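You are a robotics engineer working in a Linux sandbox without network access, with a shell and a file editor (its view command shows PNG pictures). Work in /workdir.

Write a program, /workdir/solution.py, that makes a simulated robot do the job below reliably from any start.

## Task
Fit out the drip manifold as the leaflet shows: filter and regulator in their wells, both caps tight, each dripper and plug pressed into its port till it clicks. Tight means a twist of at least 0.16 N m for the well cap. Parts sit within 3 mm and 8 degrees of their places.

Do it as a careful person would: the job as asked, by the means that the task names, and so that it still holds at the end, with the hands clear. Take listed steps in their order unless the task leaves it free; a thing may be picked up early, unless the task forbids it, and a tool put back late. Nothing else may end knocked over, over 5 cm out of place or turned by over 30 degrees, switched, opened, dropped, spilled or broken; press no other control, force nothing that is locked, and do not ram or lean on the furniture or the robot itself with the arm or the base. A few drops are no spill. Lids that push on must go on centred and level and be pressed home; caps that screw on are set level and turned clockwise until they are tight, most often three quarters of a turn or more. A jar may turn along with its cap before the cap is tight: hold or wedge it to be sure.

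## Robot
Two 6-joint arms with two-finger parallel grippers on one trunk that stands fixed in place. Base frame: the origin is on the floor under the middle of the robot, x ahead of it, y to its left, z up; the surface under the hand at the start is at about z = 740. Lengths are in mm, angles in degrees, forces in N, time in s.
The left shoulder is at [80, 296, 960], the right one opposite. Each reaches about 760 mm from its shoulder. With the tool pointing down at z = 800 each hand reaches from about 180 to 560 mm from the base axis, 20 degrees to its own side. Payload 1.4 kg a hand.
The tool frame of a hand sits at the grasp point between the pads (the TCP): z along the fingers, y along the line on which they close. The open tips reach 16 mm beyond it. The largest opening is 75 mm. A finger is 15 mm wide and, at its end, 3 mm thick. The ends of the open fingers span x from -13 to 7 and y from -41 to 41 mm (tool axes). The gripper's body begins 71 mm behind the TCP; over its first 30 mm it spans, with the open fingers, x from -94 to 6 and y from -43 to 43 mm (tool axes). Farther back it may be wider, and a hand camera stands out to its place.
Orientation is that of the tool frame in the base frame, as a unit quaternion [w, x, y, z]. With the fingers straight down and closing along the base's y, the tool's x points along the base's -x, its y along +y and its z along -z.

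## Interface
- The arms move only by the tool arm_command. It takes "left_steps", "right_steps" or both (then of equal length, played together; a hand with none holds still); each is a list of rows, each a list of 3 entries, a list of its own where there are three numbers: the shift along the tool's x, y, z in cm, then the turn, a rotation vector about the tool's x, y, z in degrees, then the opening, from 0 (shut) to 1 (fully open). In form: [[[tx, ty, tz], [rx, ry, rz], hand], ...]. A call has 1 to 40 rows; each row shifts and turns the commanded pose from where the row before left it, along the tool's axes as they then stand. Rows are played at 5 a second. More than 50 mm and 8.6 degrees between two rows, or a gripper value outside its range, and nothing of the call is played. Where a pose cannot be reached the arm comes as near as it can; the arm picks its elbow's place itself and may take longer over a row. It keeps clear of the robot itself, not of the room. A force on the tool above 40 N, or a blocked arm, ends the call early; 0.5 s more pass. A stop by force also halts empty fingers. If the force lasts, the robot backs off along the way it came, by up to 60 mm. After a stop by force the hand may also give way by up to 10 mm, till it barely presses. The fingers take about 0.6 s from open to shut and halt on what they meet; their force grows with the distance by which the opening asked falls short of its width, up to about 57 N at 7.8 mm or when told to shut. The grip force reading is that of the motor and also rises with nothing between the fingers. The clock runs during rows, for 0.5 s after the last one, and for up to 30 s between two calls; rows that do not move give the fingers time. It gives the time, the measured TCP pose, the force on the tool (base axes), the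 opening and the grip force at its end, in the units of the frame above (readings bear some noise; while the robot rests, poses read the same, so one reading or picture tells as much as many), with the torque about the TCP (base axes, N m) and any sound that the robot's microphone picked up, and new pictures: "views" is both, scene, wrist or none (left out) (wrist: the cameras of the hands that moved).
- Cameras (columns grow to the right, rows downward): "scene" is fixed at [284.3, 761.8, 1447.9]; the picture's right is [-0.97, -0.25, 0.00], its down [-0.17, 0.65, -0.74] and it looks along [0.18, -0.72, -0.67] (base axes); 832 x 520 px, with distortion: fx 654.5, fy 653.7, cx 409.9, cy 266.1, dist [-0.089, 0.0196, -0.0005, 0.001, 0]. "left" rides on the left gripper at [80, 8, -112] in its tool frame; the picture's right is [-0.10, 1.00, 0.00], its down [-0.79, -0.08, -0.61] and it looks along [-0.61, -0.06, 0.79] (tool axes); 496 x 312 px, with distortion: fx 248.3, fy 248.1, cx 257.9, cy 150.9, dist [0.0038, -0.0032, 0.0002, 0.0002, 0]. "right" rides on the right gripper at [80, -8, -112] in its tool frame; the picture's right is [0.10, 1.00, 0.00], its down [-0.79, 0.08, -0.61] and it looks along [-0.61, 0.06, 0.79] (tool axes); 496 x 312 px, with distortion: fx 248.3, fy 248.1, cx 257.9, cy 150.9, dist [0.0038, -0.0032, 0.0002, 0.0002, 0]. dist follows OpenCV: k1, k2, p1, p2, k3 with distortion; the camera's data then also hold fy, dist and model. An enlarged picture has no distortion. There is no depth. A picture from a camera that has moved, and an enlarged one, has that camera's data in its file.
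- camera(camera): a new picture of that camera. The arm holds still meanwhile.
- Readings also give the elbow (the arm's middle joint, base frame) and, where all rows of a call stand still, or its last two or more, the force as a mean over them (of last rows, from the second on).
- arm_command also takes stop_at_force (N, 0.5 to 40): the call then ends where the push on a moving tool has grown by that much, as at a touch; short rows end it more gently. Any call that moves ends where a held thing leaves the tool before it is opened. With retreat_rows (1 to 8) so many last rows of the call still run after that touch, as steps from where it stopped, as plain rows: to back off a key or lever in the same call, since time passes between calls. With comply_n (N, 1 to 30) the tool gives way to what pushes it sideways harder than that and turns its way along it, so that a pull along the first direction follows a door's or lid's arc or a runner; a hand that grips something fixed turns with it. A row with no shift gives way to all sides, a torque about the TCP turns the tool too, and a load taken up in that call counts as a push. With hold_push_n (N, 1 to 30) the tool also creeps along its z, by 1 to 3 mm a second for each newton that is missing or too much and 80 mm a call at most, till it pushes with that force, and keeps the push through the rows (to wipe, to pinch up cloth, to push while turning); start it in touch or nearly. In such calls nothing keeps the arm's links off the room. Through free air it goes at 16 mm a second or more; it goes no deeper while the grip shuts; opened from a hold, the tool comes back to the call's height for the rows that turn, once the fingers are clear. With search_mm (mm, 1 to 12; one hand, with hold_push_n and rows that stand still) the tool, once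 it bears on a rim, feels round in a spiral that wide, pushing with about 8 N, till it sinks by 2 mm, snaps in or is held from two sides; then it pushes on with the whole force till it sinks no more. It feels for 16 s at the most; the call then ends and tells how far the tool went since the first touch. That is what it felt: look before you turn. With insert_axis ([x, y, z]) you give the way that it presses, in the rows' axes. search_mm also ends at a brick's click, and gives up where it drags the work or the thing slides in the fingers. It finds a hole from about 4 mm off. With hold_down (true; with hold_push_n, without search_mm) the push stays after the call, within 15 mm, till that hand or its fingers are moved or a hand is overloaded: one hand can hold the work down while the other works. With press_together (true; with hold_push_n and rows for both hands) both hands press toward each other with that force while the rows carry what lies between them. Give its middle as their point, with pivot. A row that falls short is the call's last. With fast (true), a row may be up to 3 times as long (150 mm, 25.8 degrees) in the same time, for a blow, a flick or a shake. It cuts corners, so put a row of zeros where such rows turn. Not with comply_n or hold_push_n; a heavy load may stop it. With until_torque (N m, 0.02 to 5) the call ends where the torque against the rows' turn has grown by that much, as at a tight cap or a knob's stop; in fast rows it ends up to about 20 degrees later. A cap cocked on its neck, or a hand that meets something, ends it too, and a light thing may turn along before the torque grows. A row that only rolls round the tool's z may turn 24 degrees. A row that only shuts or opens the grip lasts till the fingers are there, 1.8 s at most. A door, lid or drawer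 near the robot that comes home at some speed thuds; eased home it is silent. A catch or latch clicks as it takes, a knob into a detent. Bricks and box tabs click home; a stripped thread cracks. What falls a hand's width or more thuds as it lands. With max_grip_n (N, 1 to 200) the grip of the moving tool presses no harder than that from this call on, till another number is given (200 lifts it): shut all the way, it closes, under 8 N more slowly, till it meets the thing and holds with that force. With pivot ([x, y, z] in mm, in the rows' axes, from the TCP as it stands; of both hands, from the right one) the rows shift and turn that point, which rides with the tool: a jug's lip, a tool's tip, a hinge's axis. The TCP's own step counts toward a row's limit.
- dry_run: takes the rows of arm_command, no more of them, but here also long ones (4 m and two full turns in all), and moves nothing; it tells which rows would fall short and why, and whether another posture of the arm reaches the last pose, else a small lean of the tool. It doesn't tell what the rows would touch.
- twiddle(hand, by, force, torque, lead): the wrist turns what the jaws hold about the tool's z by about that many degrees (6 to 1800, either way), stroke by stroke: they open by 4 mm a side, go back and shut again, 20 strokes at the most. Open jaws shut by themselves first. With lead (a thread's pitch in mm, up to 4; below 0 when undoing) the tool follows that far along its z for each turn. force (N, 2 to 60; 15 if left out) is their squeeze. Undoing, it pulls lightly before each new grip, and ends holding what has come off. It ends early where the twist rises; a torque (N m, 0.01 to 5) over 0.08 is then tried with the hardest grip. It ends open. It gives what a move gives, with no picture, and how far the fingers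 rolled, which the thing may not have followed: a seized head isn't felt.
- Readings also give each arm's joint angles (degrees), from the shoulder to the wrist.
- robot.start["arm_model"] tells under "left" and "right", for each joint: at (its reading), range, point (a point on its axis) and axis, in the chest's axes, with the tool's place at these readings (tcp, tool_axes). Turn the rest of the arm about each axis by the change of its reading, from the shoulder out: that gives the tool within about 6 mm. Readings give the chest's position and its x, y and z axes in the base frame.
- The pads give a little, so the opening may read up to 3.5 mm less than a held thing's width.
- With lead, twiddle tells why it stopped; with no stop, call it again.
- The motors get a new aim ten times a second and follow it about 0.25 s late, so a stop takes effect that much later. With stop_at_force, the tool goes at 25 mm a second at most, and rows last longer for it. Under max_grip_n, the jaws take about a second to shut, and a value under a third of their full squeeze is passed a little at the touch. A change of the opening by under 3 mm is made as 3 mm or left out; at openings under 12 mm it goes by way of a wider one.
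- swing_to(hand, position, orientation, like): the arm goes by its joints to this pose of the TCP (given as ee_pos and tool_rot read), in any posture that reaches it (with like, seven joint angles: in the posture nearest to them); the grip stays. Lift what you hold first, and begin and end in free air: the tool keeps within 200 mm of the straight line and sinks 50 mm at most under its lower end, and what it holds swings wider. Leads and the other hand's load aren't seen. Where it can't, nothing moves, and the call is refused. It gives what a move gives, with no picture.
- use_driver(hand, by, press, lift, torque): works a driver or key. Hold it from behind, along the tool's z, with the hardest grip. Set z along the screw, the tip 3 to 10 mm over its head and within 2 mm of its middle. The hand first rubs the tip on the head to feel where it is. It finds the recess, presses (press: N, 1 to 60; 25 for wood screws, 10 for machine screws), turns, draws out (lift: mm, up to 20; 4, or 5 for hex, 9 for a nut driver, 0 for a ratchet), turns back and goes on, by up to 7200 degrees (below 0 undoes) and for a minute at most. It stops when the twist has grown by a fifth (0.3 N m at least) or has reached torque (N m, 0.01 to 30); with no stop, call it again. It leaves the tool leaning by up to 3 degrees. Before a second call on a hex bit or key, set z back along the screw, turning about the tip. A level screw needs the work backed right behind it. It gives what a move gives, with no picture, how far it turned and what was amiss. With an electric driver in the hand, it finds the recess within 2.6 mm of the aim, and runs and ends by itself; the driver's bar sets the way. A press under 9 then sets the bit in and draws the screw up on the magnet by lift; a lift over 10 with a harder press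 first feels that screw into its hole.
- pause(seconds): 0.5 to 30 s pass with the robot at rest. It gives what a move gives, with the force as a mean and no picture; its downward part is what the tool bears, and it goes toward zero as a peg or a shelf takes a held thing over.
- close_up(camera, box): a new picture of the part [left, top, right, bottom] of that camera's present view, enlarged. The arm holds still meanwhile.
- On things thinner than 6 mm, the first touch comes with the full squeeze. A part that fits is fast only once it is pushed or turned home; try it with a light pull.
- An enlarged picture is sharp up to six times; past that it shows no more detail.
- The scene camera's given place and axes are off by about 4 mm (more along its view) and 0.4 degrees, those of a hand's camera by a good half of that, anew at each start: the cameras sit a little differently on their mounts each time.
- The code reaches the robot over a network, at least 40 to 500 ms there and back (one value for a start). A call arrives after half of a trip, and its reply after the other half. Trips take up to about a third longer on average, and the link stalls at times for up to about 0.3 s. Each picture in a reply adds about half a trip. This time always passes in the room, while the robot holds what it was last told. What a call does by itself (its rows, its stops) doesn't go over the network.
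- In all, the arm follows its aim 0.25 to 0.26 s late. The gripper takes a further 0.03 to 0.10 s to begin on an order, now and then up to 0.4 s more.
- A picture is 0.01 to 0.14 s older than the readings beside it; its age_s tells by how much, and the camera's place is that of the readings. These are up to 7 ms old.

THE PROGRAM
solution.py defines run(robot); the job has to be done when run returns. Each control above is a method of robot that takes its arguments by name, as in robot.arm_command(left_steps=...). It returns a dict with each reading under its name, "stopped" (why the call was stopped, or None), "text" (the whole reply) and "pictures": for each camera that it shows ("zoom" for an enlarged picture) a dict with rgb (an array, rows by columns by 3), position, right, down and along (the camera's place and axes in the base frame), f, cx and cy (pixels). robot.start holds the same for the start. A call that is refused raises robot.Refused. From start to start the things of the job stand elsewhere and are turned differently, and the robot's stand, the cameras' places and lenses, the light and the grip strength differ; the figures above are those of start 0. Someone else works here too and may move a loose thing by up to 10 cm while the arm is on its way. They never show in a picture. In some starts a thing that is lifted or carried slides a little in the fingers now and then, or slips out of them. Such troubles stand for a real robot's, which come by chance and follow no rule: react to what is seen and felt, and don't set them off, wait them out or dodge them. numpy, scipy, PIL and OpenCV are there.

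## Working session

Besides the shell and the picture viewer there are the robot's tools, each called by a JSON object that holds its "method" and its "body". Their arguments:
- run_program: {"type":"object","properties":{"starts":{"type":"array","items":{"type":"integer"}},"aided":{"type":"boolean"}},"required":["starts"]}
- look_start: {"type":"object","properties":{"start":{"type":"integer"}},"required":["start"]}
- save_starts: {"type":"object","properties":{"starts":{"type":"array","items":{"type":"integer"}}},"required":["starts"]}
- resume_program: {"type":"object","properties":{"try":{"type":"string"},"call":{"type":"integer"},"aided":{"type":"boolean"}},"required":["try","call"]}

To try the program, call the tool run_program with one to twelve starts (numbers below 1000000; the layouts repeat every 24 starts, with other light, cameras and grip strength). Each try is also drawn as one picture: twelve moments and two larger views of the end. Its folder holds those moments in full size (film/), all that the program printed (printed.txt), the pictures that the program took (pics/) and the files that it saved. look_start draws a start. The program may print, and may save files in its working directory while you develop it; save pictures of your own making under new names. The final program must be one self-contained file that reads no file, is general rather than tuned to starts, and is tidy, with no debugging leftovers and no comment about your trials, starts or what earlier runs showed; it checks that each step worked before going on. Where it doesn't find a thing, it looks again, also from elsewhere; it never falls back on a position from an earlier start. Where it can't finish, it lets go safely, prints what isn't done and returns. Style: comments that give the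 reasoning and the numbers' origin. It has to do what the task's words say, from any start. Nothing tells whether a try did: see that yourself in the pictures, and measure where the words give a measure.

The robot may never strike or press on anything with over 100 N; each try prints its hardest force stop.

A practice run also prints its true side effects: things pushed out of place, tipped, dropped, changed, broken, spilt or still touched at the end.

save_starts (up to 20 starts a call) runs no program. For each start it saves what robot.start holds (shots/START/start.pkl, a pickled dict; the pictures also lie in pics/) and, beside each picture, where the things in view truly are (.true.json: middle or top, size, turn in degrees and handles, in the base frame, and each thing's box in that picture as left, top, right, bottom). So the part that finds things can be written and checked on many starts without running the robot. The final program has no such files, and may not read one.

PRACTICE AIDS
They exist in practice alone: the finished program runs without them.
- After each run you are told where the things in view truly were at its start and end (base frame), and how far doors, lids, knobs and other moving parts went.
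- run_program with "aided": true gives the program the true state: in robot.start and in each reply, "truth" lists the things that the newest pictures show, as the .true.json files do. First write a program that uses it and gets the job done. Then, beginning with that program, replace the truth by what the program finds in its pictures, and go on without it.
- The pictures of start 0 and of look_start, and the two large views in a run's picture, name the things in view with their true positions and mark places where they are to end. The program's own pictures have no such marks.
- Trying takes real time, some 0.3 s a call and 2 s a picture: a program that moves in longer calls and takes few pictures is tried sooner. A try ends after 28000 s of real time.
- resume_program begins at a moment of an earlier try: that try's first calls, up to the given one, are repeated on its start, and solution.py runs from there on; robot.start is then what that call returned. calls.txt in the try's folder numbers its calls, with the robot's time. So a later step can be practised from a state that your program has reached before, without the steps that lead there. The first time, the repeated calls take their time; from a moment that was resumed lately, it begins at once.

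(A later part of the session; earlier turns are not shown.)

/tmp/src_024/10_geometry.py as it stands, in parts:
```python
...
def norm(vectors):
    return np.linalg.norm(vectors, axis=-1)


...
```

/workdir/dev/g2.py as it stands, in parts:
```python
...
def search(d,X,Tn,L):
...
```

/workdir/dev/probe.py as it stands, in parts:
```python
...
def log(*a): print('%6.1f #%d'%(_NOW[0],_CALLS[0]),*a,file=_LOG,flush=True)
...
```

```bash
cd /workdir; cat runs/029_*/log.txt runs/031_*/log.txt > /tmp/all.txt; echo picks $(grep -c "PICK" /tmp/all.txt); grep "settle n" /tmp/all.txt | awk '{print $6,$5}' | sort | uniq -c | tr '\n' ';'; echo; python - <<'EOF'
import re,glob,numpy as np
rows=[]
for f in sorted(glob.glob('/workdir/runs/029_*/log.txt')+glob.glob('/workdir/runs/031_*/log.txt')):
    cur=None
    for l in open(f):
        if 'PICK' in l: cur=[f[14:26],l.split('PICK')[1].strip()[:80],0]
        elif cur and 'settle n' in l and ' 1.3 [' in l: cur[2]=int(l.split('settle n')[1].split()[0])
        elif cur and 'picked w' in l:
            v=np.array(re.search(r'plan \[(.*?)\]',l)[1].split(),float);rows.append((np.linalg.norm(v),*cur));cur=None
        elif cur and 'SETBACK' in l:
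            if 'fingers' in l: rows.append((99,*cur))
            cur=None
d=np.array([r[0] for r in rows]);print(np.percentile(d,[50,75,90,95,99]).round(1))
for r in sorted(rows,reverse=True)[:14]: print('%.1f'%r[0],*r[1:])
print([ (round(r[0],1),r[2][:4]) for r in rows if r[3]>=8])
EOF
grep "inserted tries" /tmp/all.txt | awk '{print $5}' | sort -n | uniq -c | tr '\n' ';'; echo; grep " push 2 " /tmp/all.txt | python -c "
import sys,re,numpy as np
V=np.array([re.search(r'push 2 \[(.*?)\]',l)[1].split() for l in sys.stdin],float);print(len(V),V.mean(0).round(1),V.std(0).round(1),abs(V).max(0))"
```

```text
picks 410
     13 0.8 10;     15 0.8 6;      5 0.8 7;      7 0.8 8;      6 0.8 9;      5 1.3 10;      9 1.3 6;      8 1.3 7;      5 1.3 8;      3 1.3 9;      1 2.0 6;      3 2.0 7;
[1.6 2.4 3.3 4.2 7.6]
99.0 029_start95/ red dripper [626. -56. 751.] 0.35 right L45 sl-0 g135 sk-75 open53 q[23. 65. 65. 0
17.9 031_start98/ plug [ 269. -286.  750.] 0.74 right L-30 sl-0 g60 sk0 open40 q[-18.  43. 117.  4 10
8.8 031_start99/ blue dripper [ 488. -277.  751.] 0.62 right L40 sl0 g-50 sk0 open44 q[ 14.  34.  0
7.9 031_start70/ cap [ 727. -245.  755.] 0.79 right L55 sl0 g55 sk0 open64 q[  1.  70.  61.  -2.  0
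7.6 029_start83/ blue dripper [653. -61. 751.] 0.42 right L50 sl-0 g140 sk-30 open48 q[ 19.  67.  0
6.3 029_start83/ plug [700. -79. 749.] 0.19 right L50 sl-0 g-40 sk-60 open49 q[ 16.  81.  35.  15 0
6.0 029_start92/ plug [ 257. -320.  749.] 0.62 right L-35 sl0 g55 sk0 open40 q[ 33.  34. 143.  20 10
5.7 031_start96/ plug [524. -98. 749.] 0.55 right L40 sl0 g-50 sk0 open40 q[ 14.  52.  85.  20.   0
5.7 031_start96/ plug [387. -37. 749.] 0.05 left L53 sl8 g-50 sk-60 open35 q[-55.  44. 114. -19.  10
5.3 029_start92/ red dripper [599. -18. 751.] 0.41 left L45 sl-0 g135 sk-30 open48 q[-25.  70.  5 0
5.1 031_start97/ cap [600. 117. 755.] 0.81 left L55 sl-0 g55 sk0 open64 q[-18.  54.  96. -24.  -4 0
4.8 031_start102 filter [629. 255. 767.] 0.79 left L50 sl0 g50 sk0 open46 q[-2. 51. 88. -8. -9.   0
4.6 029_start89/ plug [659. -61. 749.] 0.36 right L50 sl0 g-40 sk75 open49 q[ 21.  64.  70.  -2.  0
4.5 029_start89/ green dripper [ 557. -148.  751.] 0.61 right L45 sl-0 g-45 sk0 open44 q[  8.  56 0
[(np.float64(3.1), 'filt'), (np.float64(2.2), 'regu'), (np.float64(6.0), 'plug'), (np.float64(1.4), 'gree'), (np.float64(2.8), 'gree'), (np.float64(1.6), 'gree'), (np.float64(5.7), 'plug'), (np.float64(17.9), 'plug'), (np.float64(2.2), 'plug'), (np.float64(3.5), 'plug')]
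    217 1;     31 2;     24 3;      1 4;      9 5;      1 10;
197 [-0.6 -0.1  1.7] [1.3 1.  2.6] [ 4.1  4.8 20.7]
```

```bash
cd /workdir; sed -n 1,42p src/30_things.py; sed -n 56,122p src/30_things.py
```

```text
# --------------------------------------------------------------------------------------
# The things of the job. Their sizes are measured from enlarged pictures.
# --------------------------------------------------------------------------------------

# A colour is taken relative to the bench's, which cancels the light and the camera's cast,
# as (log of brightness, red - green, green - blue), the last two as shares of the sum.
# Each paint has a mean and a spread; brightness spreads widely because of shading.
BENCH, BOARD, LABEL, BLOCK, DARK, SIDE, BLACK, WHITE, MESH, TEAL, YELLOW, RED, GREEN, BLUE = range(14)
PAINT_MEAN, PAINT_SPREAD = np.array([
    [(0.00, 0.000, 0.000), (0.30, 0.010, 0.012)],
    [(-0.20, 0.086, 0.050), (0.35, 0.016, 0.016)],
    [(0.33, -0.003, -0.026), (0.25, 0.012, 0.012)],
    [(0.10, 0.039, 0.052), (0.35, 0.012, 0.014)],
    [(-0.70, -0.022, -0.055), (0.30, 0.016, 0.020)],
    [(-1.00, -0.018, -0.050), (0.35, 0.020, 0.024)],
    [(-1.50, -0.012, -0.035), (0.50, 0.025, 0.030)],
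    [(0.25, -0.010, -0.032), (0.35, 0.010, 0.011)],
    [(-0.45, -0.020, -0.050), (0.40, 0.014, 0.016)],
    [(-0.35, -0.210, -0.075), (0.45, 0.050, 0.025)],
    [(-0.05, 0.067, 0.250), (0.45, 0.025, 0.055)],
    [(-0.45, 0.270, 0.000), (0.45, 0.075, 0.025)],
    [(-0.45, -0.200, 0.138), (0.45, 0.060, 0.045)],
    [(-0.35, -0.087, -0.230), (0.45, 0.028, 0.055)]], np.float32).transpose(1, 0, 2)
# Paints that differ only in brightness can't be told apart by colour and stand in for each other.
ALIKE = np.array([BENCH, BOARD, WHITE, BLOCK, DARK, DARK, DARK, WHITE, DARK, TEAL, YELLOW, RED, GREEN, BLUE, BENCH])

BENCH_Z = 740.0


class Kind:
    """A kind of part. Its frame has the origin at its foot and z up when it is fitted.
    The fingers take it across its axis at certain heights, its necks."""

    def __init__(self, name, count, paint, profile, necks, tilts):
        self.name, self.count, self.paint, self.solid, self.necks = name, count, paint, Lathe(profile), necks
        self.radius, self.height = self.solid.r.max(), self.solid.z.max()
        self.middle = UP * self.height / 2
        self.tilts = tilts          # of its axis from upright, in the ways it can rest; the usual one first

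    def at(self, place):
        return Body([self.solid], place)

def painted(paint, *corners):
    return [(radius, height, paint) for radius, height in corners]


BARB = (0, 0), (2, 0), (3.2, 2), (3.2, 4), (2.6, 4.5), (2.6, 10)


def dripper(colour, paint):
    profile = (painted(BLACK, *BARB, (11, 10), (11, 14))
               + painted(paint, (11, 23), (9, 25), (2.6, 25), (2.6, 28), (3.2, 28), (2.2, 31), (1.15, 31)) + [(0, 31, BLACK)])
    return Kind(colour + " dripper", 2, paint, profile, [19], (90, 49, 134))


RED_DRIPPER, GREEN_DRIPPER, BLUE_DRIPPER = dripper("red", RED), dripper("green", GREEN), dripper("blue", BLUE)
PLUG = Kind("plug", 2, WHITE, painted(WHITE, *BARB, (9, 10), (9, 24.2), (8.2, 25), (0, 25)), [19, 14], (90, 54, 180))
FILTER = Kind("filter", 1, WHITE,
              painted(WHITE, (0, 0), (11, 0), (12, 1), (12, 5), (11.4, 5)) + painted(MESH, (11.4, 40))
              + painted(WHITE, (12, 40), (12, 54), (11, 55), (0, 55)), [50, 32], (0, 90, 180))
REGULATOR = Kind("regulator", 1, TEAL,
                 painted(TEAL, (0, 0), (9, 0), (10, 1), (10, 4)) + painted(BLACK, (10, 6))
                 + painted(TEAL, (10, 8), (8.5, 9), (8.5, 30), (10, 31), (10, 34)) + painted(BLACK, (10, 36))
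                 + painted(TEAL, (10, 54), (9, 55), (0, 55)), [50, 32], (0, 90, 180))
CAP = Kind("cap", 2, YELLOW, painted(YELLOW, (0, 28), (18, 28), (18, 0), (20.85, 0), (20.85, 28.5), (20.85, 31), (0, 31)),
           [20, 27, 10], (0, 90, 180))

# The manifold's frame lies on the bench under the middle of its board, with y toward the inlet.
BOARD_TOP, BODY_TOP, PORT_TOP, SHOULDER_TOP, WELL_TOP = 12.0, 35.8, 49.4, 53.2, 65.3
FILTER_WELL, REGULATOR_WELL = (0, 118), (0, 45)
NEAR_PORTS, FAR_PORTS = ([(x, -20 - 44 * i) for i in range(4)] for x in (-26, 26))


def manifold_solids():
    def label(x, y, length):
        return Slab((x - 6.6, y - length / 2, BOARD_TOP - 1.5), (x + 6.6, y + length / 2, BOARD_TOP + 0.1), LABEL)

    solids = [Slab((-71.7, -179.5, -1), (71.7, 179.5, BOARD_TOP), BOARD, 1.5),
              Slab((-41.3, -173.3, BOARD_TOP - 2), (41.3, 1.3, BODY_TOP), DARK, 4)]
    for x, y in NEAR_PORTS + FAR_PORTS:
        port = (painted(SIDE, (0, BODY_TOP), (8.85, BODY_TOP), (8.85, PORT_TOP))
                + painted(DARK, (4, PORT_TOP), (3.4, PORT_TOP - 1)) + painted(BLACK, (3.4, 37), (0, 37)))
        solids += [Lathe(port, pose((x, y, 0))), label(56 * np.sign(x), y, 38.1)]
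    for (x, y), bore in ((FILTER_WELL, 12.65), (REGULATOR_WELL, 10.65)):
        well = (painted(SIDE, (0, BOARD_TOP), (20.9, BOARD_TOP), (20.9, SHOULDER_TOP))
                + [(16.5, SHOULDER_TOP, DARK), (16.5, WELL_TOP, SIDE), (bore, WELL_TOP, DARK)]
                + painted(BLACK, (bore, 25), (0, 25)))
        solids += [Lathe(well, pose((x, y, 0))), label(-42, y, 50.1)]
    return solids


MANIFOLD = manifold_solids()
# The feed pipe and its brass inlet are known less exactly, so they are not used for measuring.
PIPE = [Lathe(painted(paint, (0, start), (radius, start), (radius, end), (0, end)), pose((0, 0, 26), rot(x=-90)))
        for paint, radius, start, end in ((DARK, 10, 0, 158), (YELLOW, 15, 158, 176))]
BLOCK_TOP = 18.0
DRIPPER_BLOCK = [Slab((-88, -44, 0), (88, 44, BLOCK_TOP), BLOCK)]


def on_card(across, up, depth, paint):
    return Hull([rot(y=30) @ (x, y, z) + UP for x in (-depth, 2) for y in across for z in up], paint)


# The leaflet is an A3 card that leans back by 30 degrees on a flat foot; its frame is at its lower edge.
LEAFLET = [on_card((-210, 210), (0, 297), 0, LABEL), Slab((2, -210, 0), (175, 210, 1), LABEL)]
LEAFLET_PICTURES = [on_card((85, 185), (200, 240), 0.2, BOARD), on_card((-50, 50), (35, 70), 0.2, BOARD),
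                    on_card((-195, -75), (20, 68), 0.2, BOARD), on_card((-185, -135), (29, 59), 0.4, DARK)]
```

```bash
cd /workdir && ls src dev && wc -l src/* && cat src/10_geometry.py src/20_solids.py
```

```text
dev:
build.py
bundle.py
c1.py
common.py
e1.py
e2.py
e3.py
e4.py
ed.py
force.py
g1.py
g2.py
g3.py
g4.py
g5.py
g6.py
g7.py
g8.py
g9.py
h1.py
h2.py
h3.py
h4.py
h5.py
h6.py
h7.py
h8.py
h9.py
i1.py
i2.py
i3.py
j1.py
k1.py
lay.py
lib0.py
m1.py
m2.py
m3.py
m4.py
m5.py
m6.py
m7.py
mock.py
mont.py
n1.py
n2.py
n3.py
n4.py
n5.py
n6.py
only.py
probe.py
probe_plain.py
r1.py
s1.py
t1.py
t2.py
t3.py
t4.py
t5.py
t6.py
t7.py
trace.py
x0.py
x1.py
x2.py
x3.py
x4.py
x5.py
x5lib.py
x6.py
x7.py

src:
10_geometry.py
20_solids.py
30_things.py
40_vision.py
45_finding.py
50_kinematics.py
55_arm.py
60_workplace.py
65_eyes.py
70_plan.py
75_hands.py
80_job.py
    93 src/10_geometry.py
   194 src/20_solids.py
   122 src/30_things.py
   197 src/40_vision.py
   173 src/45_finding.py
   117 src/50_kinematics.py
   235 src/55_arm.py
   110 src/60_workplace.py
   316 src/65_eyes.py
   160 src/70_plan.py
   265 src/75_hands.py
   167 src/80_job.py
  2149 total
import re
from collections import namedtuple
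from contextlib import suppress
from copy import copy
from functools import cached_property, lru_cache

import cv2
import numpy as np
from scipy.optimize import least_squares
from scipy.spatial import ConvexHull
from scipy.spatial.transform import Rotation


# --------------------------------------------------------------------------------------
# Geometry. Poses are 4 x 4 matrices, lengths mm, angles degrees.
# --------------------------------------------------------------------------------------

UP = np.array([0.0, 0.0, 1.0])
CORNERS = 2 * np.indices((2, 2, 2)).reshape(3, -1).T - 1


def rot(x=0.0, y=0.0, z=0.0):
    """Rotation matrix of a rotation vector."""
    return cv2.Rodrigues(np.radians([x, y, z]))[0]


def rotvec(matrix):
    return np.degrees(Rotation.from_matrix(matrix[:3, :3]).as_rotvec())


def pose(position=(0, 0, 0), rotation=np.eye(3)):
    out = np.eye(4)
    out[:3, :3], out[:3, 3] = rotation, position
    return out


def inv(frame):
    return pose(-frame[:3, :3].T @ frame[:3, 3], frame[:3, :3].T)


def apply(frame, points):
    return np.asarray(points, float) @ frame[:3, :3].T + frame[:3, 3]


def about(point, rotation):
    """The motion that turns about a point."""
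    return pose(point - rotation @ point, rotation)


def raised(frame, height):
    return pose(height * UP) @ frame


def norm(vectors):
    return np.linalg.norm(vectors, axis=-1)


def unit(vectors):
    return vectors / np.maximum(norm(vectors), 1e-9)[..., None]


def heading(vector):
    return np.degrees(np.arctan2(vector[1], vector[0]))


def angle(a, b):
    return np.degrees(np.arccos(np.clip(unit(a) @ unit(b), -1, 1)))


def align(a, b):
    """The smallest rotation that takes direction a to direction b."""
    axis = np.cross(a, b)
    if norm(axis) < 1e-9:
        axis = np.cross(a, [0.6, 0.8, 0.0])
    return rot(*(unit(axis) * angle(a, b)))


def blend(a, b, share):
    """The pose that share of the straight way from a to b."""
    turn = rotvec(b[:3, :3] @ a[:3, :3].T)
    return pose(a[:3, 3] + share * (b[:3, 3] - a[:3, 3]), rot(*(share * turn)) @ a[:3, :3])


def cube(middle, half):
    """The corners of a box."""
    return middle + CORNERS * half


def pointing(yaw, lean):
    """A tool's rotation: fingers down, then leant toward a heading with the camera on the low side."""
    return rot(z=yaw) @ rot(y=180 - lean)


# --------------------------------------------------------------------------------------
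# Solids. Each can be hit by rays (to draw it and to tell what it hides) and can list
# points on the edges that it shows to an eye. Its bounds are the middle and the half sizes
# of the box round it.
# --------------------------------------------------------------------------------------

class Lathe:
    """A solid of revolution about z. The profile runs from the foot's middle round the
    outside to the top's middle as (radius, height, paint of the band that ends there)."""

    def __init__(self, profile, place=np.eye(4)):
        self.place = place
        self.r, self.z = np.array([p[:2] for p in profile], float).T
        self.paint = np.array([p[2] for p in profile[1:]])
        self.bounds = UP * (self.z.min() + self.z.max()) / 2, np.array([self.r.max(), self.r.max(), np.ptp(self.z) / 2])

    def hit(self, eye, rays):
        """Distance along each ray to the surface (inf for a miss), and the paint there."""
        r0, z0, dr, dz = self.r[:-1], self.z[:-1], np.diff(self.r), np.diff(self.z)
        flat = dz == 0
        slope = dr / np.where(flat, 1, dz)
        at_eye, rise = r0 + slope * (eye[2] - z0), rays[:, 2:] + 1e-12
        across, toward = (rays[:, :2] ** 2).sum(1)[:, None], (rays[:, :2] @ eye[:2])[:, None]
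        a, b = across - (slope * rise) ** 2, toward - at_eye * slope * rise
        c = eye[:2] @ eye[:2] - at_eye ** 2
        best = np.full(a.shape, np.inf)
        with np.errstate(invalid="ignore", divide="ignore"):
            root = np.sqrt(b * b - a * c)
            for sign in (1, -1):
                t = np.where(flat, (z0 - eye[2]) / rise, (sign * root - b) / a)
                radius = np.sqrt(eye[:2] @ eye[:2] + 2 * t * toward + t * t * across)
                along = np.where(flat, (radius - r0) / dr, (eye[2] + t * rise - z0) / dz)
                best = np.where((along >= 0) & (along <= 1) & (t > 0) & (t < best), t, best)
        return best.min(1), self.paint[best.argmin(1)]

    def edges(self, eye, gap):
        """Points and tangents, a gap apart, on the rims and the outline."""
        points, tangents = [], []
        for r, z in zip(self.r[1:-1], self.z[1:-1]):
            turn = np.linspace(0, 2 * np.pi, max(6, int(2 * np.pi * r / gap)), endpoint=False)
            cos, sin = np.cos(turn), np.sin(turn)
            points.append(np.c_[r * cos, r * sin, np.full(len(turn), z)])
            tangents.append(np.c_[-sin, cos, 0 * turn])
        for r0, z0, dr, dz in zip(self.r, self.z, np.diff(self.r), np.diff(self.z)):
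            cos = (r0 + dr / dz * (eye[2] - z0)) / max(norm(eye[:2]), 1e-6) if dz else 2
            count = int(round(abs(dz) / gap))
            if abs(cos) < 1 and count:
                share = (np.arange(count)[:, None] + 0.5) / count
                for side in (1, -1):
                    out = rot(z=heading(eye) + side * np.degrees(np.arccos(cos)))[:, 0]
                    points.append((r0 + share * dr) * out + (z0 + share * dz) * UP)
                    tangents.append(np.tile(unit(dr * out + dz * UP), (count, 1)))
        return np.vstack(points), np.vstack(tangents)

    def distance(self, points):
        """Distance to the cylinder round it, below zero inside."""
        middle, half = self.bounds
        return box_distance(np.c_[norm(points[:, :2]), points[:, 2] - middle[2]], half[1:])


class Slab:
    """A box between two corners, its edges rounded by a radius."""

    def __init__(self, low, high, paint, rounding=0.0):
        self.place = pose(np.add(low, high) / 2)
        self.half, self.paint, self.rounding = np.subtract(high, low) / 2, paint, rounding
        self.bounds = np.zeros(3), self.half

    def _cross(self, eye, rays, half):
        ends = (np.array([-half, half])[:, None] - eye) / (rays + 1e-12)
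        near, far = ends.min(0).max(1), ends.max(0).min(1)
        return np.where((near <= far) & (near > 0), near, np.inf)

    def hit(self, eye, rays):
        return self._cross(eye, rays, self.half - 0.3 * self.rounding), np.full(len(rays), self.paint)

    def edges(self, eye, gap):
        core, points, tangents = self.half - self.rounding, [], []
        for axis in range(3):
            count = int(round(core[axis] / gap))
            for signs in ((1, 1), (1, -1), (-1, 1), (-1, -1)):
                line = np.tile(np.insert(np.array(signs, float), axis, 0), (count, 1))
                line[:, axis] = (2 * np.arange(count) + 1) / max(count, 1) - 1
                points.append(line * core)
                tangents.append(np.tile(np.eye(3)[axis], (count, 1)))
        points, tangents = np.vstack(points), np.vstack(tangents)
        if not self.rounding:
            return points, tangents
        # A rounded edge shows only as outline: where it bulges away from both of its faces.
        out = unit(np.cross(tangents, points - eye))
        out *= np.sign((out * points).sum(1))[:, None]
        shown = (out * points >= -1e-9).all(1)
        return (points + self.rounding * out)[shown], tangents[shown]

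    def distance(self, points):
        return box_distance(points, self.half)


class Hull:
    """The convex solid round some corners."""

    def __init__(self, corners, paint):
        self.place, self.paint, self.hull = np.eye(4), paint, ConvexHull(corners)
        self.normals, self.offsets = self.hull.equations[:, :3], self.hull.equations[:, 3]
        self.bounds = (self.hull.min_bound + self.hull.max_bound) / 2, np.ptp(corners, axis=0) / 2

    def hit(self, eye, rays):
        slope = rays @ self.normals.T + 1e-12
        t = -(self.normals @ eye + self.offsets) / slope
        near, far = np.where(slope < 0, t, 0).max(1), np.where(slope > 0, t, np.inf).min(1)
        return np.where(near <= far, near, np.inf), np.full(len(rays), self.paint)

    def edges(self, eye, gap):
        """The outline: where a face turned to the eye meets one turned away."""
        facing = self.normals @ eye + self.offsets > 0
        points, tangents = [np.zeros((0, 3))], [np.zeros((0, 3))]
        for face, corner in np.argwhere(facing[:, None] & ~facing[self.hull.neighbors]):
            a, b = self.hull.points[np.delete(self.hull.simplices[face], corner)]
            count = max(1, int(norm(b - a) / gap))
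            points.append(a + (np.arange(count)[:, None] + 0.5) / count * (b - a))
            tangents.append(np.tile(unit(b - a), (count, 1)))
        return np.vstack(points), np.vstack(tangents)

    def distance(self, points):
        return (points @ self.normals.T + self.offsets).max(1)


def box_distance(points, half):
    beyond = np.abs(points) - half
    return norm(np.maximum(beyond, 0)) + np.minimum(beyond.max(1), 0)


class Body:
    """Solids at their poses in a common frame."""

    def __init__(self, solids=(), place=np.eye(4)):
        self.pieces = [(solid, place @ solid.place) for solid in solids]

    def __add__(self, other):
        both = Body()
        both.pieces = self.pieces + other.pieces
        return both

    def moved(self, motion):
        there = Body()
        there.pieces = [(solid, motion @ place) for solid, place in self.pieces]
        return there

    def hit(self, eye, rays):
        depth, paint = np.full(len(rays), np.inf), np.full(len(rays), -1)
        for solid, place in self.pieces:
            middle, half = solid.bounds
            to_middle = apply(place, middle) - eye
            near = np.flatnonzero(to_middle @ to_middle - (rays @ to_middle) ** 2 < half @ half)
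            if len(near):
                t, colour = solid.hit(apply(inv(place), eye), rays[near] @ place[:3, :3])
                nearer = t < depth[near]
                depth[near[nearer]], paint[near[nearer]] = t[nearer], colour[nearer]
        return depth, paint

    def hides(self, eye, points):
        return self.hit(eye, unit(points - eye))[0] < norm(points - eye) - 0.3

    def edges(self, eye, gap):
        """The edge points that the body itself doesn't hide, with their tangents."""
        points, tangents = [], []
        for solid, place in self.pieces:
            p, t = solid.edges(apply(inv(place), eye), gap)
            points.append(apply(place, p))
            tangents.append(t @ place[:3, :3].T)
        points, tangents = np.vstack(points), np.vstack(tangents)
        shown = ~self.hides(eye, points)
        return points[shown], tangents[shown]

    @cached_property
    def boxes(self):
        """The low and the high corner of the box round each solid."""
        bounds, places = map(np.array, zip(*[(solid.bounds, place[:3]) for solid, place in self.pieces]))
        corners = places[..., :3] @ cube(bounds[:, :1], bounds[:, 1:]).transpose(0, 2, 1) + places[..., 3:]
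        return corners.min(2), corners.max(2)

    def distance(self, points, up_to):
        """Each point's distance from the body, where it is less than its own limit."""
        least = np.ones(len(points)) * up_to
        lows, highs = np.ascontiguousarray([points.T - least, points.T + least])
        close = (self.boxes[0] < highs.max(1, initial=-1e6)) & (self.boxes[1] > lows.min(1, initial=1e6))
        for i in np.flatnonzero(close.all(1)):
            near = np.flatnonzero(((self.boxes[0][i, :, None] < highs) & (self.boxes[1][i, :, None] > lows)).all(0))
            if len(near):
                solid, place = self.pieces[i]
                least[near] = np.minimum(least[near], solid.distance(apply(inv(place), points[near])))
        return least
```

```bash
cd /workdir && cat dev/build.py && cat src/30_things.py src/45_finding.py
```

```text
import sys,glob
s=''.join(open(f).read() for f in sorted(glob.glob('/workdir/src/[0-9]*.py')))
for f in sys.argv[1:]: s+='\n'+open('/workdir/dev/'+f+'.py').read()
open('/workdir/solution.py','w').write(s.rstrip()+'\n')
compile(s,'solution.py','exec');print(len(s.splitlines()),'lines')
# --------------------------------------------------------------------------------------
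# The things of the job. Their sizes are measured from enlarged pictures.
# --------------------------------------------------------------------------------------

# A colour is taken relative to the bench's, which cancels the light and the camera's cast,
# as (log of brightness, red - green, green - blue), the last two as shares of the sum.
# Each paint has a mean and a spread; brightness spreads widely because of shading.
BENCH, BOARD, LABEL, BLOCK, DARK, SIDE, BLACK, WHITE, MESH, TEAL, YELLOW, RED, GREEN, BLUE = range(14)
PAINT_MEAN, PAINT_SPREAD = np.array([
    [(0.00, 0.000, 0.000), (0.30, 0.010, 0.012)],
    [(-0.20, 0.086, 0.050), (0.35, 0.016, 0.016)],
    [(0.33, -0.003, -0.026), (0.25, 0.012, 0.012)],
    [(0.10, 0.039, 0.052), (0.35, 0.012, 0.014)],
    [(-0.70, -0.022, -0.055), (0.30, 0.016, 0.020)],
    [(-1.00, -0.018, -0.050), (0.35, 0.020, 0.024)],
    [(-1.50, -0.012, -0.035), (0.50, 0.025, 0.030)],
    [(0.25, -0.010, -0.032), (0.35, 0.010, 0.011)],
    [(-0.45, -0.020, -0.050), (0.40, 0.014, 0.016)],
    [(-0.35, -0.210, -0.075), (0.45, 0.050, 0.025)],
    [(-0.05, 0.067, 0.250), (0.45, 0.025, 0.055)],
    [(-0.45, 0.270, 0.000), (0.45, 0.075, 0.025)],
    [(-0.45, -0.200, 0.138), (0.45, 0.060, 0.045)],
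    [(-0.35, -0.087, -0.230), (0.45, 0.028, 0.055)]], np.float32).transpose(1, 0, 2)
# Paints that differ only in brightness can't be told apart by colour and stand in for each other.
ALIKE = np.array([BENCH, BOARD, WHITE, BLOCK, DARK, DARK, DARK, WHITE, DARK, TEAL, YELLOW, RED, GREEN, BLUE, BENCH])

BENCH_Z = 740.0


class Kind:
    """A kind of part. Its frame has the origin at its foot and z up when it is fitted.
    The fingers take it across its axis at certain heights, its necks."""

    def __init__(self, name, count, paint, profile, necks, tilts):
        self.name, self.count, self.paint, self.solid, self.necks = name, count, paint, Lathe(profile), necks
        self.radius, self.height = self.solid.r.max(), self.solid.z.max()
        self.middle = UP * self.height / 2
        self.tilts = tilts          # of its axis from upright, in the ways it can rest; the usual one first

    def at(self, place):
        return Body([self.solid], place)

    def resting(self, spot, yaw, tilt):
        """Its pose on a level surface, with its middle over a spot of that surface."""
        sin, cos = np.sin(np.radians(tilt)), np.cos(np.radians(tilt))
        height = (self.solid.r * sin - (self.solid.z - self.height / 2) * cos).max()
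        return pose(spot + height * UP, rot(z=yaw) @ rot(y=tilt)) @ pose(-self.middle)

    def resting_poses(self, spot, step):
        return [self.resting(spot, yaw, tilt) for tilt in self.tilts for yaw in (range(0, 360, step) if tilt % 180 else [0])]

    def rests_as_usual(self, place):
        return abs(angle(place[:3, 2], UP) - self.tilts[0]) < 10


def painted(paint, *corners):
    return [(radius, height, paint) for radius, height in corners]


BARB = (0, 0), (2, 0), (3.2, 2), (3.2, 4), (2.6, 4.5), (2.6, 10)


def dripper(colour, paint):
    profile = (painted(BLACK, *BARB, (11, 10), (11, 14))
               + painted(paint, (11, 23), (9, 25), (2.6, 25), (2.6, 28), (3.2, 28), (2.2, 31), (1.15, 31)) + [(0, 31, BLACK)])
    return Kind(colour + " dripper", 2, paint, profile, [19], (90, 49, 134))


RED_DRIPPER, GREEN_DRIPPER, BLUE_DRIPPER = dripper("red", RED), dripper("green", GREEN), dripper("blue", BLUE)
PLUG = Kind("plug", 2, WHITE, painted(WHITE, *BARB, (9, 10), (9, 24.2), (8.2, 25), (0, 25)), [19, 14], (90, 54, 180))
FILTER = Kind("filter", 1, WHITE,
              painted(WHITE, (0, 0), (11, 0), (12, 1), (12, 5), (11.4, 5)) + painted(MESH, (11.4, 40))
              + painted(WHITE, (12, 40), (12, 54), (11, 55), (0, 55)), [50, 32], (0, 90, 180))
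REGULATOR = Kind("regulator", 1, TEAL,
                 painted(TEAL, (0, 0), (9, 0), (10, 1), (10, 4)) + painted(BLACK, (10, 6))
                 + painted(TEAL, (10, 8), (8.5, 9), (8.5, 30), (10, 31), (10, 34)) + painted(BLACK, (10, 36))
                 + painted(TEAL, (10, 54), (9, 55), (0, 55)), [50, 32], (0, 90, 180))
CAP = Kind("cap", 2, YELLOW, painted(YELLOW, (0, 28), (18, 28), (18, 0), (20.85, 0), (20.85, 28.5), (20.85, 31), (0, 31)),
           [20, 27, 10], (0, 90, 180))

# The manifold's frame lies on the bench under the middle of its board, with y toward the inlet.
BOARD_TOP, BODY_TOP, PORT_TOP, SHOULDER_TOP, WELL_TOP = 12.0, 35.8, 49.4, 53.2, 65.3
FILTER_WELL, REGULATOR_WELL = (0, 118), (0, 45)
NEAR_PORTS, FAR_PORTS = ([(x, -20 - 44 * i) for i in range(4)] for x in (-26, 26))


def manifold_solids():
    def label(x, y, length):
        return Slab((x - 6.6, y - length / 2, BOARD_TOP - 1.5), (x + 6.6, y + length / 2, BOARD_TOP + 0.1), LABEL)

    solids = [Slab((-71.7, -179.5, -1), (71.7, 179.5, BOARD_TOP), BOARD, 1.5),
              Slab((-41.3, -173.3, BOARD_TOP - 2), (41.3, 1.3, BODY_TOP), DARK, 4)]
    for x, y in NEAR_PORTS + FAR_PORTS:
        port = (painted(SIDE, (0, BODY_TOP), (8.85, BODY_TOP), (8.85, PORT_TOP))
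                + painted(DARK, (4, PORT_TOP), (3.4, PORT_TOP - 1)) + painted(BLACK, (3.4, 37), (0, 37)))
        solids += [Lathe(port, pose((x, y, 0))), label(56 * np.sign(x), y, 38.1)]
    for (x, y), bore in ((FILTER_WELL, 12.65), (REGULATOR_WELL, 10.65)):
        well = (painted(SIDE, (0, BOARD_TOP), (20.9, BOARD_TOP), (20.9, SHOULDER_TOP))
                + [(16.5, SHOULDER_TOP, DARK), (16.5, WELL_TOP, SIDE), (bore, WELL_TOP, DARK)]
                + painted(BLACK, (bore, 25), (0, 25)))
        solids += [Lathe(well, pose((x, y, 0))), label(-42, y, 50.1)]
    return solids


MANIFOLD = manifold_solids()
# The feed pipe and its brass inlet are known less exactly, so they are not used for measuring.
PIPE = [Lathe(painted(paint, (0, start), (radius, start), (radius, end), (0, end)), pose((0, 0, 26), rot(x=-90)))
        for paint, radius, start, end in ((DARK, 10, 0, 158), (YELLOW, 15, 158, 176))]
BLOCK_TOP = 18.0
DRIPPER_BLOCK = [Slab((-88, -44, 0), (88, 44, BLOCK_TOP), BLOCK)]


def on_card(across, up, depth, paint):
    return Hull([rot(y=30) @ (x, y, z) + UP for x in (-depth, 2) for y in across for z in up], paint)


# The leaflet is an A3 card that leans back by 30 degrees on a flat foot; its frame is at its lower edge.
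LEAFLET = [on_card((-210, 210), (0, 297), 0, LABEL), Slab((2, -210, 0), (175, 210, 1), LABEL)]
LEAFLET_PICTURES = [on_card((85, 185), (200, 240), 0.2, BOARD), on_card((-50, 50), (35, 70), 0.2, BOARD),
                    on_card((-195, -75), (20, 68), 0.2, BOARD), on_card((-185, -135), (29, 59), 0.4, DARK)]




Fit = namedtuple("Fit", "place quality")
GOOD_FIT = 0.5      # share of a model's edges that a picture must bear out to find a thing
FAIR_FIT = 0.35     # the same, to confirm a thing where it is expected


def on_level(view, pixels, level):
    """Where the rays through some pixels meet a level."""
    rays = view.rays(pixels)
    return view.eye + rays * (level - view.eye[2]) / np.minimum(rays[:, 2:], -1e-3)


def even_out(view, known):
    """Lamps of different colour, glare and shadows tint the bench as much as white plastic differs
    from it. So divide the picture by the colour that the bare bench has within 70 mm."""
    pixels = view.grid(view.size[0] // 60)[0]
    points, colours = on_level(view, pixels, BENCH_Z), view.rgb[pixels[:, 1], pixels[:, 0]]
    bare = (abs(colour_features(colours)) < (0.7, 0.025, 0.04)).all(1) & view.shows(points) & ~known.hides(view.eye, points)
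    nodes = (np.mgrid[:5, :8][::-1].reshape(2, -1).T + 0.5) * view.size / (8, 5)
    around = [colours[bare & (norm(points - node) < 70)] for node in on_level(view, nodes, BENCH_Z)]
    tint = [np.median(np.vstack([each, np.ones((8, 3))]), axis=0) for each in around]
    view.rgb /= cv2.resize(np.float32(tint).reshape(5, 8, 3), tuple(view.size))
    return view


def patches(view, paint, height, known=Body(), shelves=Body()):
    """The patches of a paint that no known thing accounts for, each with the area (mm2) that it shows to the
    camera. They are given as points at a height above the bench, or above those known things that are shelves."""
    mask = (view.chances[..., paint] > 0.5).astype(np.uint8)
    pixels = np.argwhere(mask)[:, ::-1]
    rays = view.rays(pixels)
    depth, behind = known.hit(view.eye, rays)
    free = (shelves.hit(view.eye, rays)[0] <= depth) & (ALIKE[behind] != ALIKE[paint])
    floor = np.where(np.isinf(depth), BENCH_Z, view.eye[2] + np.minimum(depth, 1e4) * rays[:, 2])
    points = on_level(view, pixels, floor[:, None] + height)
    mask[pixels[:, 1], pixels[:, 0]] = view.shows(points) & free
    count, labels, stats, _ = cv2.connectedComponentsWithStats(cv2.morphologyEx(mask, cv2.MORPH_OPEN, np.ones((4, 4))))
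    labels = labels[pixels[:, 1], pixels[:, 0]]
    found = [points[labels == i] for i in range(1, count) if stats[i, cv2.CC_STAT_AREA] > 8]
    return sorted(((patch, (view.scale(patch) ** -2.0).sum()) for patch in found), key=lambda pair: -pair[1])


def match_part(view, kind, places, others, within):
    """Slide each of some poses of a part over the picture to where its colours fit best.
    Gives (score, pose, ray to its middle there), best first. A perfect fit scores 1, a bare bench 0."""
    middle = apply(places[0], kind.middle)
    stride = max(1, int(view.scale(middle) * 0.9))
    half = int((0.5 * np.hypot(kind.height, 2 * kind.radius) + 4) * view.scale(middle) / stride)
    window = stride * np.mgrid[-half:half + 1, -half:half + 1][::-1].reshape(2, -1).T
    pixels, shape = view.grid(stride)
    depth, behind = (others + view.cover.moved(view.place)).hit(view.eye, view.rays(pixels))
    open_to_view = (depth > norm(middle - view.eye) - kind.radius / 2).reshape(shape)
    # A colour that a known thing would show there anyway tells nothing.
    votes = {paint: ((2 * view.chances[::stride, ::stride, paint] - 1) * open_to_view
                     * (ALIKE[behind] != ALIKE[paint]).reshape(shape)).astype(np.float32)
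             for paint in set(kind.solid.paint)}
    matches, too_far = [], (norm(pixels - view.project(middle)) > within * view.scale(middle)).reshape(shape)
    for place in places:
        paints = kind.at(place).hit(view.eye, view.rays(view.project(apply(place, kind.middle)) + window))[1]
        paints = paints.reshape(2 * half + 1, -1)
        around = (cv2.dilate((paints >= 0).astype(np.uint8), np.ones((7, 7))) > 0) & (paints < 0)
        score = -cv2.filter2D(np.maximum(votes[kind.paint], 0), -1, around.astype(np.float32))
        for paint, vote in votes.items():
            score += cv2.filter2D(vote, -1, (paints == paint).astype(np.float32), borderType=cv2.BORDER_CONSTANT)
        score[too_far] = -1e6
        matches.append((score.max(), (paints >= 0).sum(), place, view.rays(pixels[[score.argmax()]])[0]))
    matches.sort(key=lambda match: -match[0])
    return [(0.5 + 0.5 * score / matches[0][1], place, ray) for score, _, place, ray in matches]


def refit(view, kind, place, shift, turn, others, reach=2.0):
    """A part's pose after a fit of its edges with that much freedom, and the quality of the fit."""
    motion, quality = fit_edges([view], kind.at(place), Freedom(apply(place, kind.middle), shift, turn), others, reach, 0.9)
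    return Fit(motion @ place, quality)


def best_fit(fits):
    return max(fits, key=lambda fit: fit.quality)


def edge_maps(view):
    """How clear an edge the picture has at each pixel, in each of twelve directions."""
    features = colour_features(view.rgb) * EDGE_WEIGHTS
    right, down = cv2.Sobel(features, -1, 1, 0), cv2.Sobel(features, -1, 0, 1)
    steps = np.array([norm(np.cos(turn) * right + np.sin(turn) * down) for turn in np.radians(range(0, 180, 15))])
    steps = np.maximum(steps - np.roll(steps, 6, axis=0), 0)
    return np.array([cv2.blur(cv2.dilate(step / (step + 0.4), np.ones((3, 3))), (3, 3)) for step in steps])


def match_edges(view, kind, places, shifts, others):
    """Give each of some poses of a part that shift with which its edges lie best on the picture's. Best first."""
    maps, found = edge_maps(view), []
    for place in places:
        points, tangents, change = edge_model(view, kind.at(place), others, 1.2)
        normals = edge_normals(view, points, tangents)[1]
        ways = np.round(np.degrees(np.arctan2(normals[:, 1], normals[:, 0])) / 15).astype(int) % 12
        at = np.clip(view.project(points + shifts[:, None]) + 0.5, 0, view.size - 1).astype(int)
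        scores = (maps[ways, at[..., 1], at[..., 0]] - np.where(norm(change) < 0.3, 0.15, 0.3)).sum(1)
        found.append((scores.max(), pose(shifts[scores.argmax()]) @ place))
    return [place for _, place in sorted(found, key=lambda pair: -pair[0])]


def fit_resting_part(view, kind, near, others):
    """The pose of a part that rests near a point, on the bench or on one of the other things."""
    places = kind.resting_poses(np.r_[near[:2], BENCH_Z], 15)
    lift = near[2] - apply(places[0], kind.middle)[2]
    # Seen at a grazing angle, a small error in the camera's height makes a large one in distance and size.
    errors = (0, -2, 2, -4, 4) if norm(near - view.eye) < 250 and angle(view.eye - near, UP) > 50 else (0,)
    tried, fits = [], [(0, Fit(places[0], 0.0), 0)]
    for score, place, ray in match_part(view, kind, [raised(place, lift) for place in places], others, 0.7 * kind.height):
        if len(tried) == 4 or score < 0.3:
            break
        if any(angle(place[:3, 2], axis) < 25 for axis in tried):
            continue
        tried.append(place[:3, 2])
        old = apply(place, kind.middle)
        for level in (*errors, BOARD_TOP, BLOCK_TOP, BODY_TOP):
            middle = view.eye + ray * (old[2] - lift + level - view.eye[2]) / min(ray[2], -1e-3)
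            if level not in errors and others.distance(np.array([(*middle[:2], BENCH_Z + level - 1)]), 9)[0] > 4:
                continue
            fit = refit(view, kind, pose(middle - old) @ place, (4, 4, 0.7), (0.3, 0.3, 8), others)
            fits.append((score + fit.quality + 0.25 * kind.rests_as_usual(place) - min(abs(level) / 50, 0.25), fit, level))
    _, fits, levels = zip(*sorted(fits, key=lambda each: -each[0]))
    if tried and kind in (PLUG, CAP):
        fits = [turn_round(view, kind, fits[0].place, errors if levels[0] in errors else levels[:1], others)]
    best = fits[0]
    # It may lean on something. From near by, its size tells its distance, so it needn't rest on a level.
    if tried and best.quality < GOOD_FIT and norm(near - view.eye) < 350:
        leaning = best_fit(refit(view, kind, fit.place, 6, 15, others, 4) for fit in fits[:4])
        if leaning.quality > GOOD_FIT + 0.15 and apply(leaning.place, kind.middle)[2] > BENCH_Z + kind.radius - 4:
            best = leaning
    # A model that mostly lies behind a finger or outside the picture fits too easily.
    in_view = view.shows(apply(best.place, cube(kind.middle, 0.7 * kind.solid.bounds[1]))).mean()
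    return Fit(best.place, best.quality * min(1, in_view / 0.75) * stands_out(view, kind, apply(best.place, kind.middle)))


def stands_out(view, kind, middle):
    """1 where a part's colour ends with it; less where it goes on, as at a corner of the leaflet or of a white arm."""
    circle = np.array([rot(z=turn)[:2, 0] for turn in range(0, 360, 10)]) * (np.hypot(kind.radius, kind.height / 2) + 3)
    columns, rows = np.clip(view.project(middle) + view.scale(middle) * circle, 0, view.size - 1).astype(int).T
    return np.clip(1.25 - 1.6 * view.chances[rows, columns, kind.paint].mean(), 0, 1)


def turn_round(view, kind, place, levels, others):
    """A part that is all of one colour shows by that only where its bulk is. Edges have to tell which way round it lies."""
    bulk, shade = kind.solid.z[kind.solid.r == kind.radius][[0, -1]].mean() * UP, copy(view)
    shade.shaded, pixel = True, view.project(apply(place, bulk))[None]
    places = [pose(on_level(view, pixel, apply(each, bulk)[2])[0] - apply(each, bulk)) @ each
              for level in levels for each in kind.resting_poses((BENCH_Z + level) * UP, 8)]
    shifts = np.mgrid[-5:5.1:0.4, -5:5.1:0.4, :1].reshape(3, -1).T
    starts = [start for usual in (True, False) for start in match_edges(
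        shade, kind, [each for each in places if kind.rests_as_usual(each) == usual], shifts, others)[:5]]
    place, quality = max((refit(shade, kind, start, (2, 2, 0.7), (0.3, 0.3, 5), others, 1) for start in starts + [place]),
                         key=lambda fit: evidence(shade, kind.at(fit.place), others) + kind.radius * kind.rests_as_usual(fit.place))
    # Edges that may be light or dark are more easily found by chance, so they count for less.
    return best_fit([Fit(place, quality - 0.15), refit(view, kind, place, 0.3, 0.5, others, 0.5)])


def fit_held_part(view, kind, grip, others):
    """The pose of a part in the fingers. Its distance from the camera shows least well, so that is kept
    close to the old one, unless the part has clearly slid."""
    def worth(fit):
        return evidence(view, kind.at(fit.place), others)

    still = refit(view, kind, grip, 0.35, 0.6, others)
    across, along = view.place[:3, 1:3].T * [1, 0, 1]
    places = [pose(depth * along) @ about(8 * UP, rot(y=turn)) @ grip for turn in range(-51, 52, 3) for depth in (-6, 0, 6)]
    slides = np.mgrid[-12:12.1:0.4, -0.7:0.8:0.7, -2:3:2].reshape(3, -1).T @ np.array([across, (0, 1, 0), along])
    slid = max((refit(view, kind, start, 1, 2, others, 1) for start in match_edges(view, kind, places, slides, others)[:8]), key=worth)
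    return slid if worth(slid) > 1.15 * worth(still) + 5 else still
```

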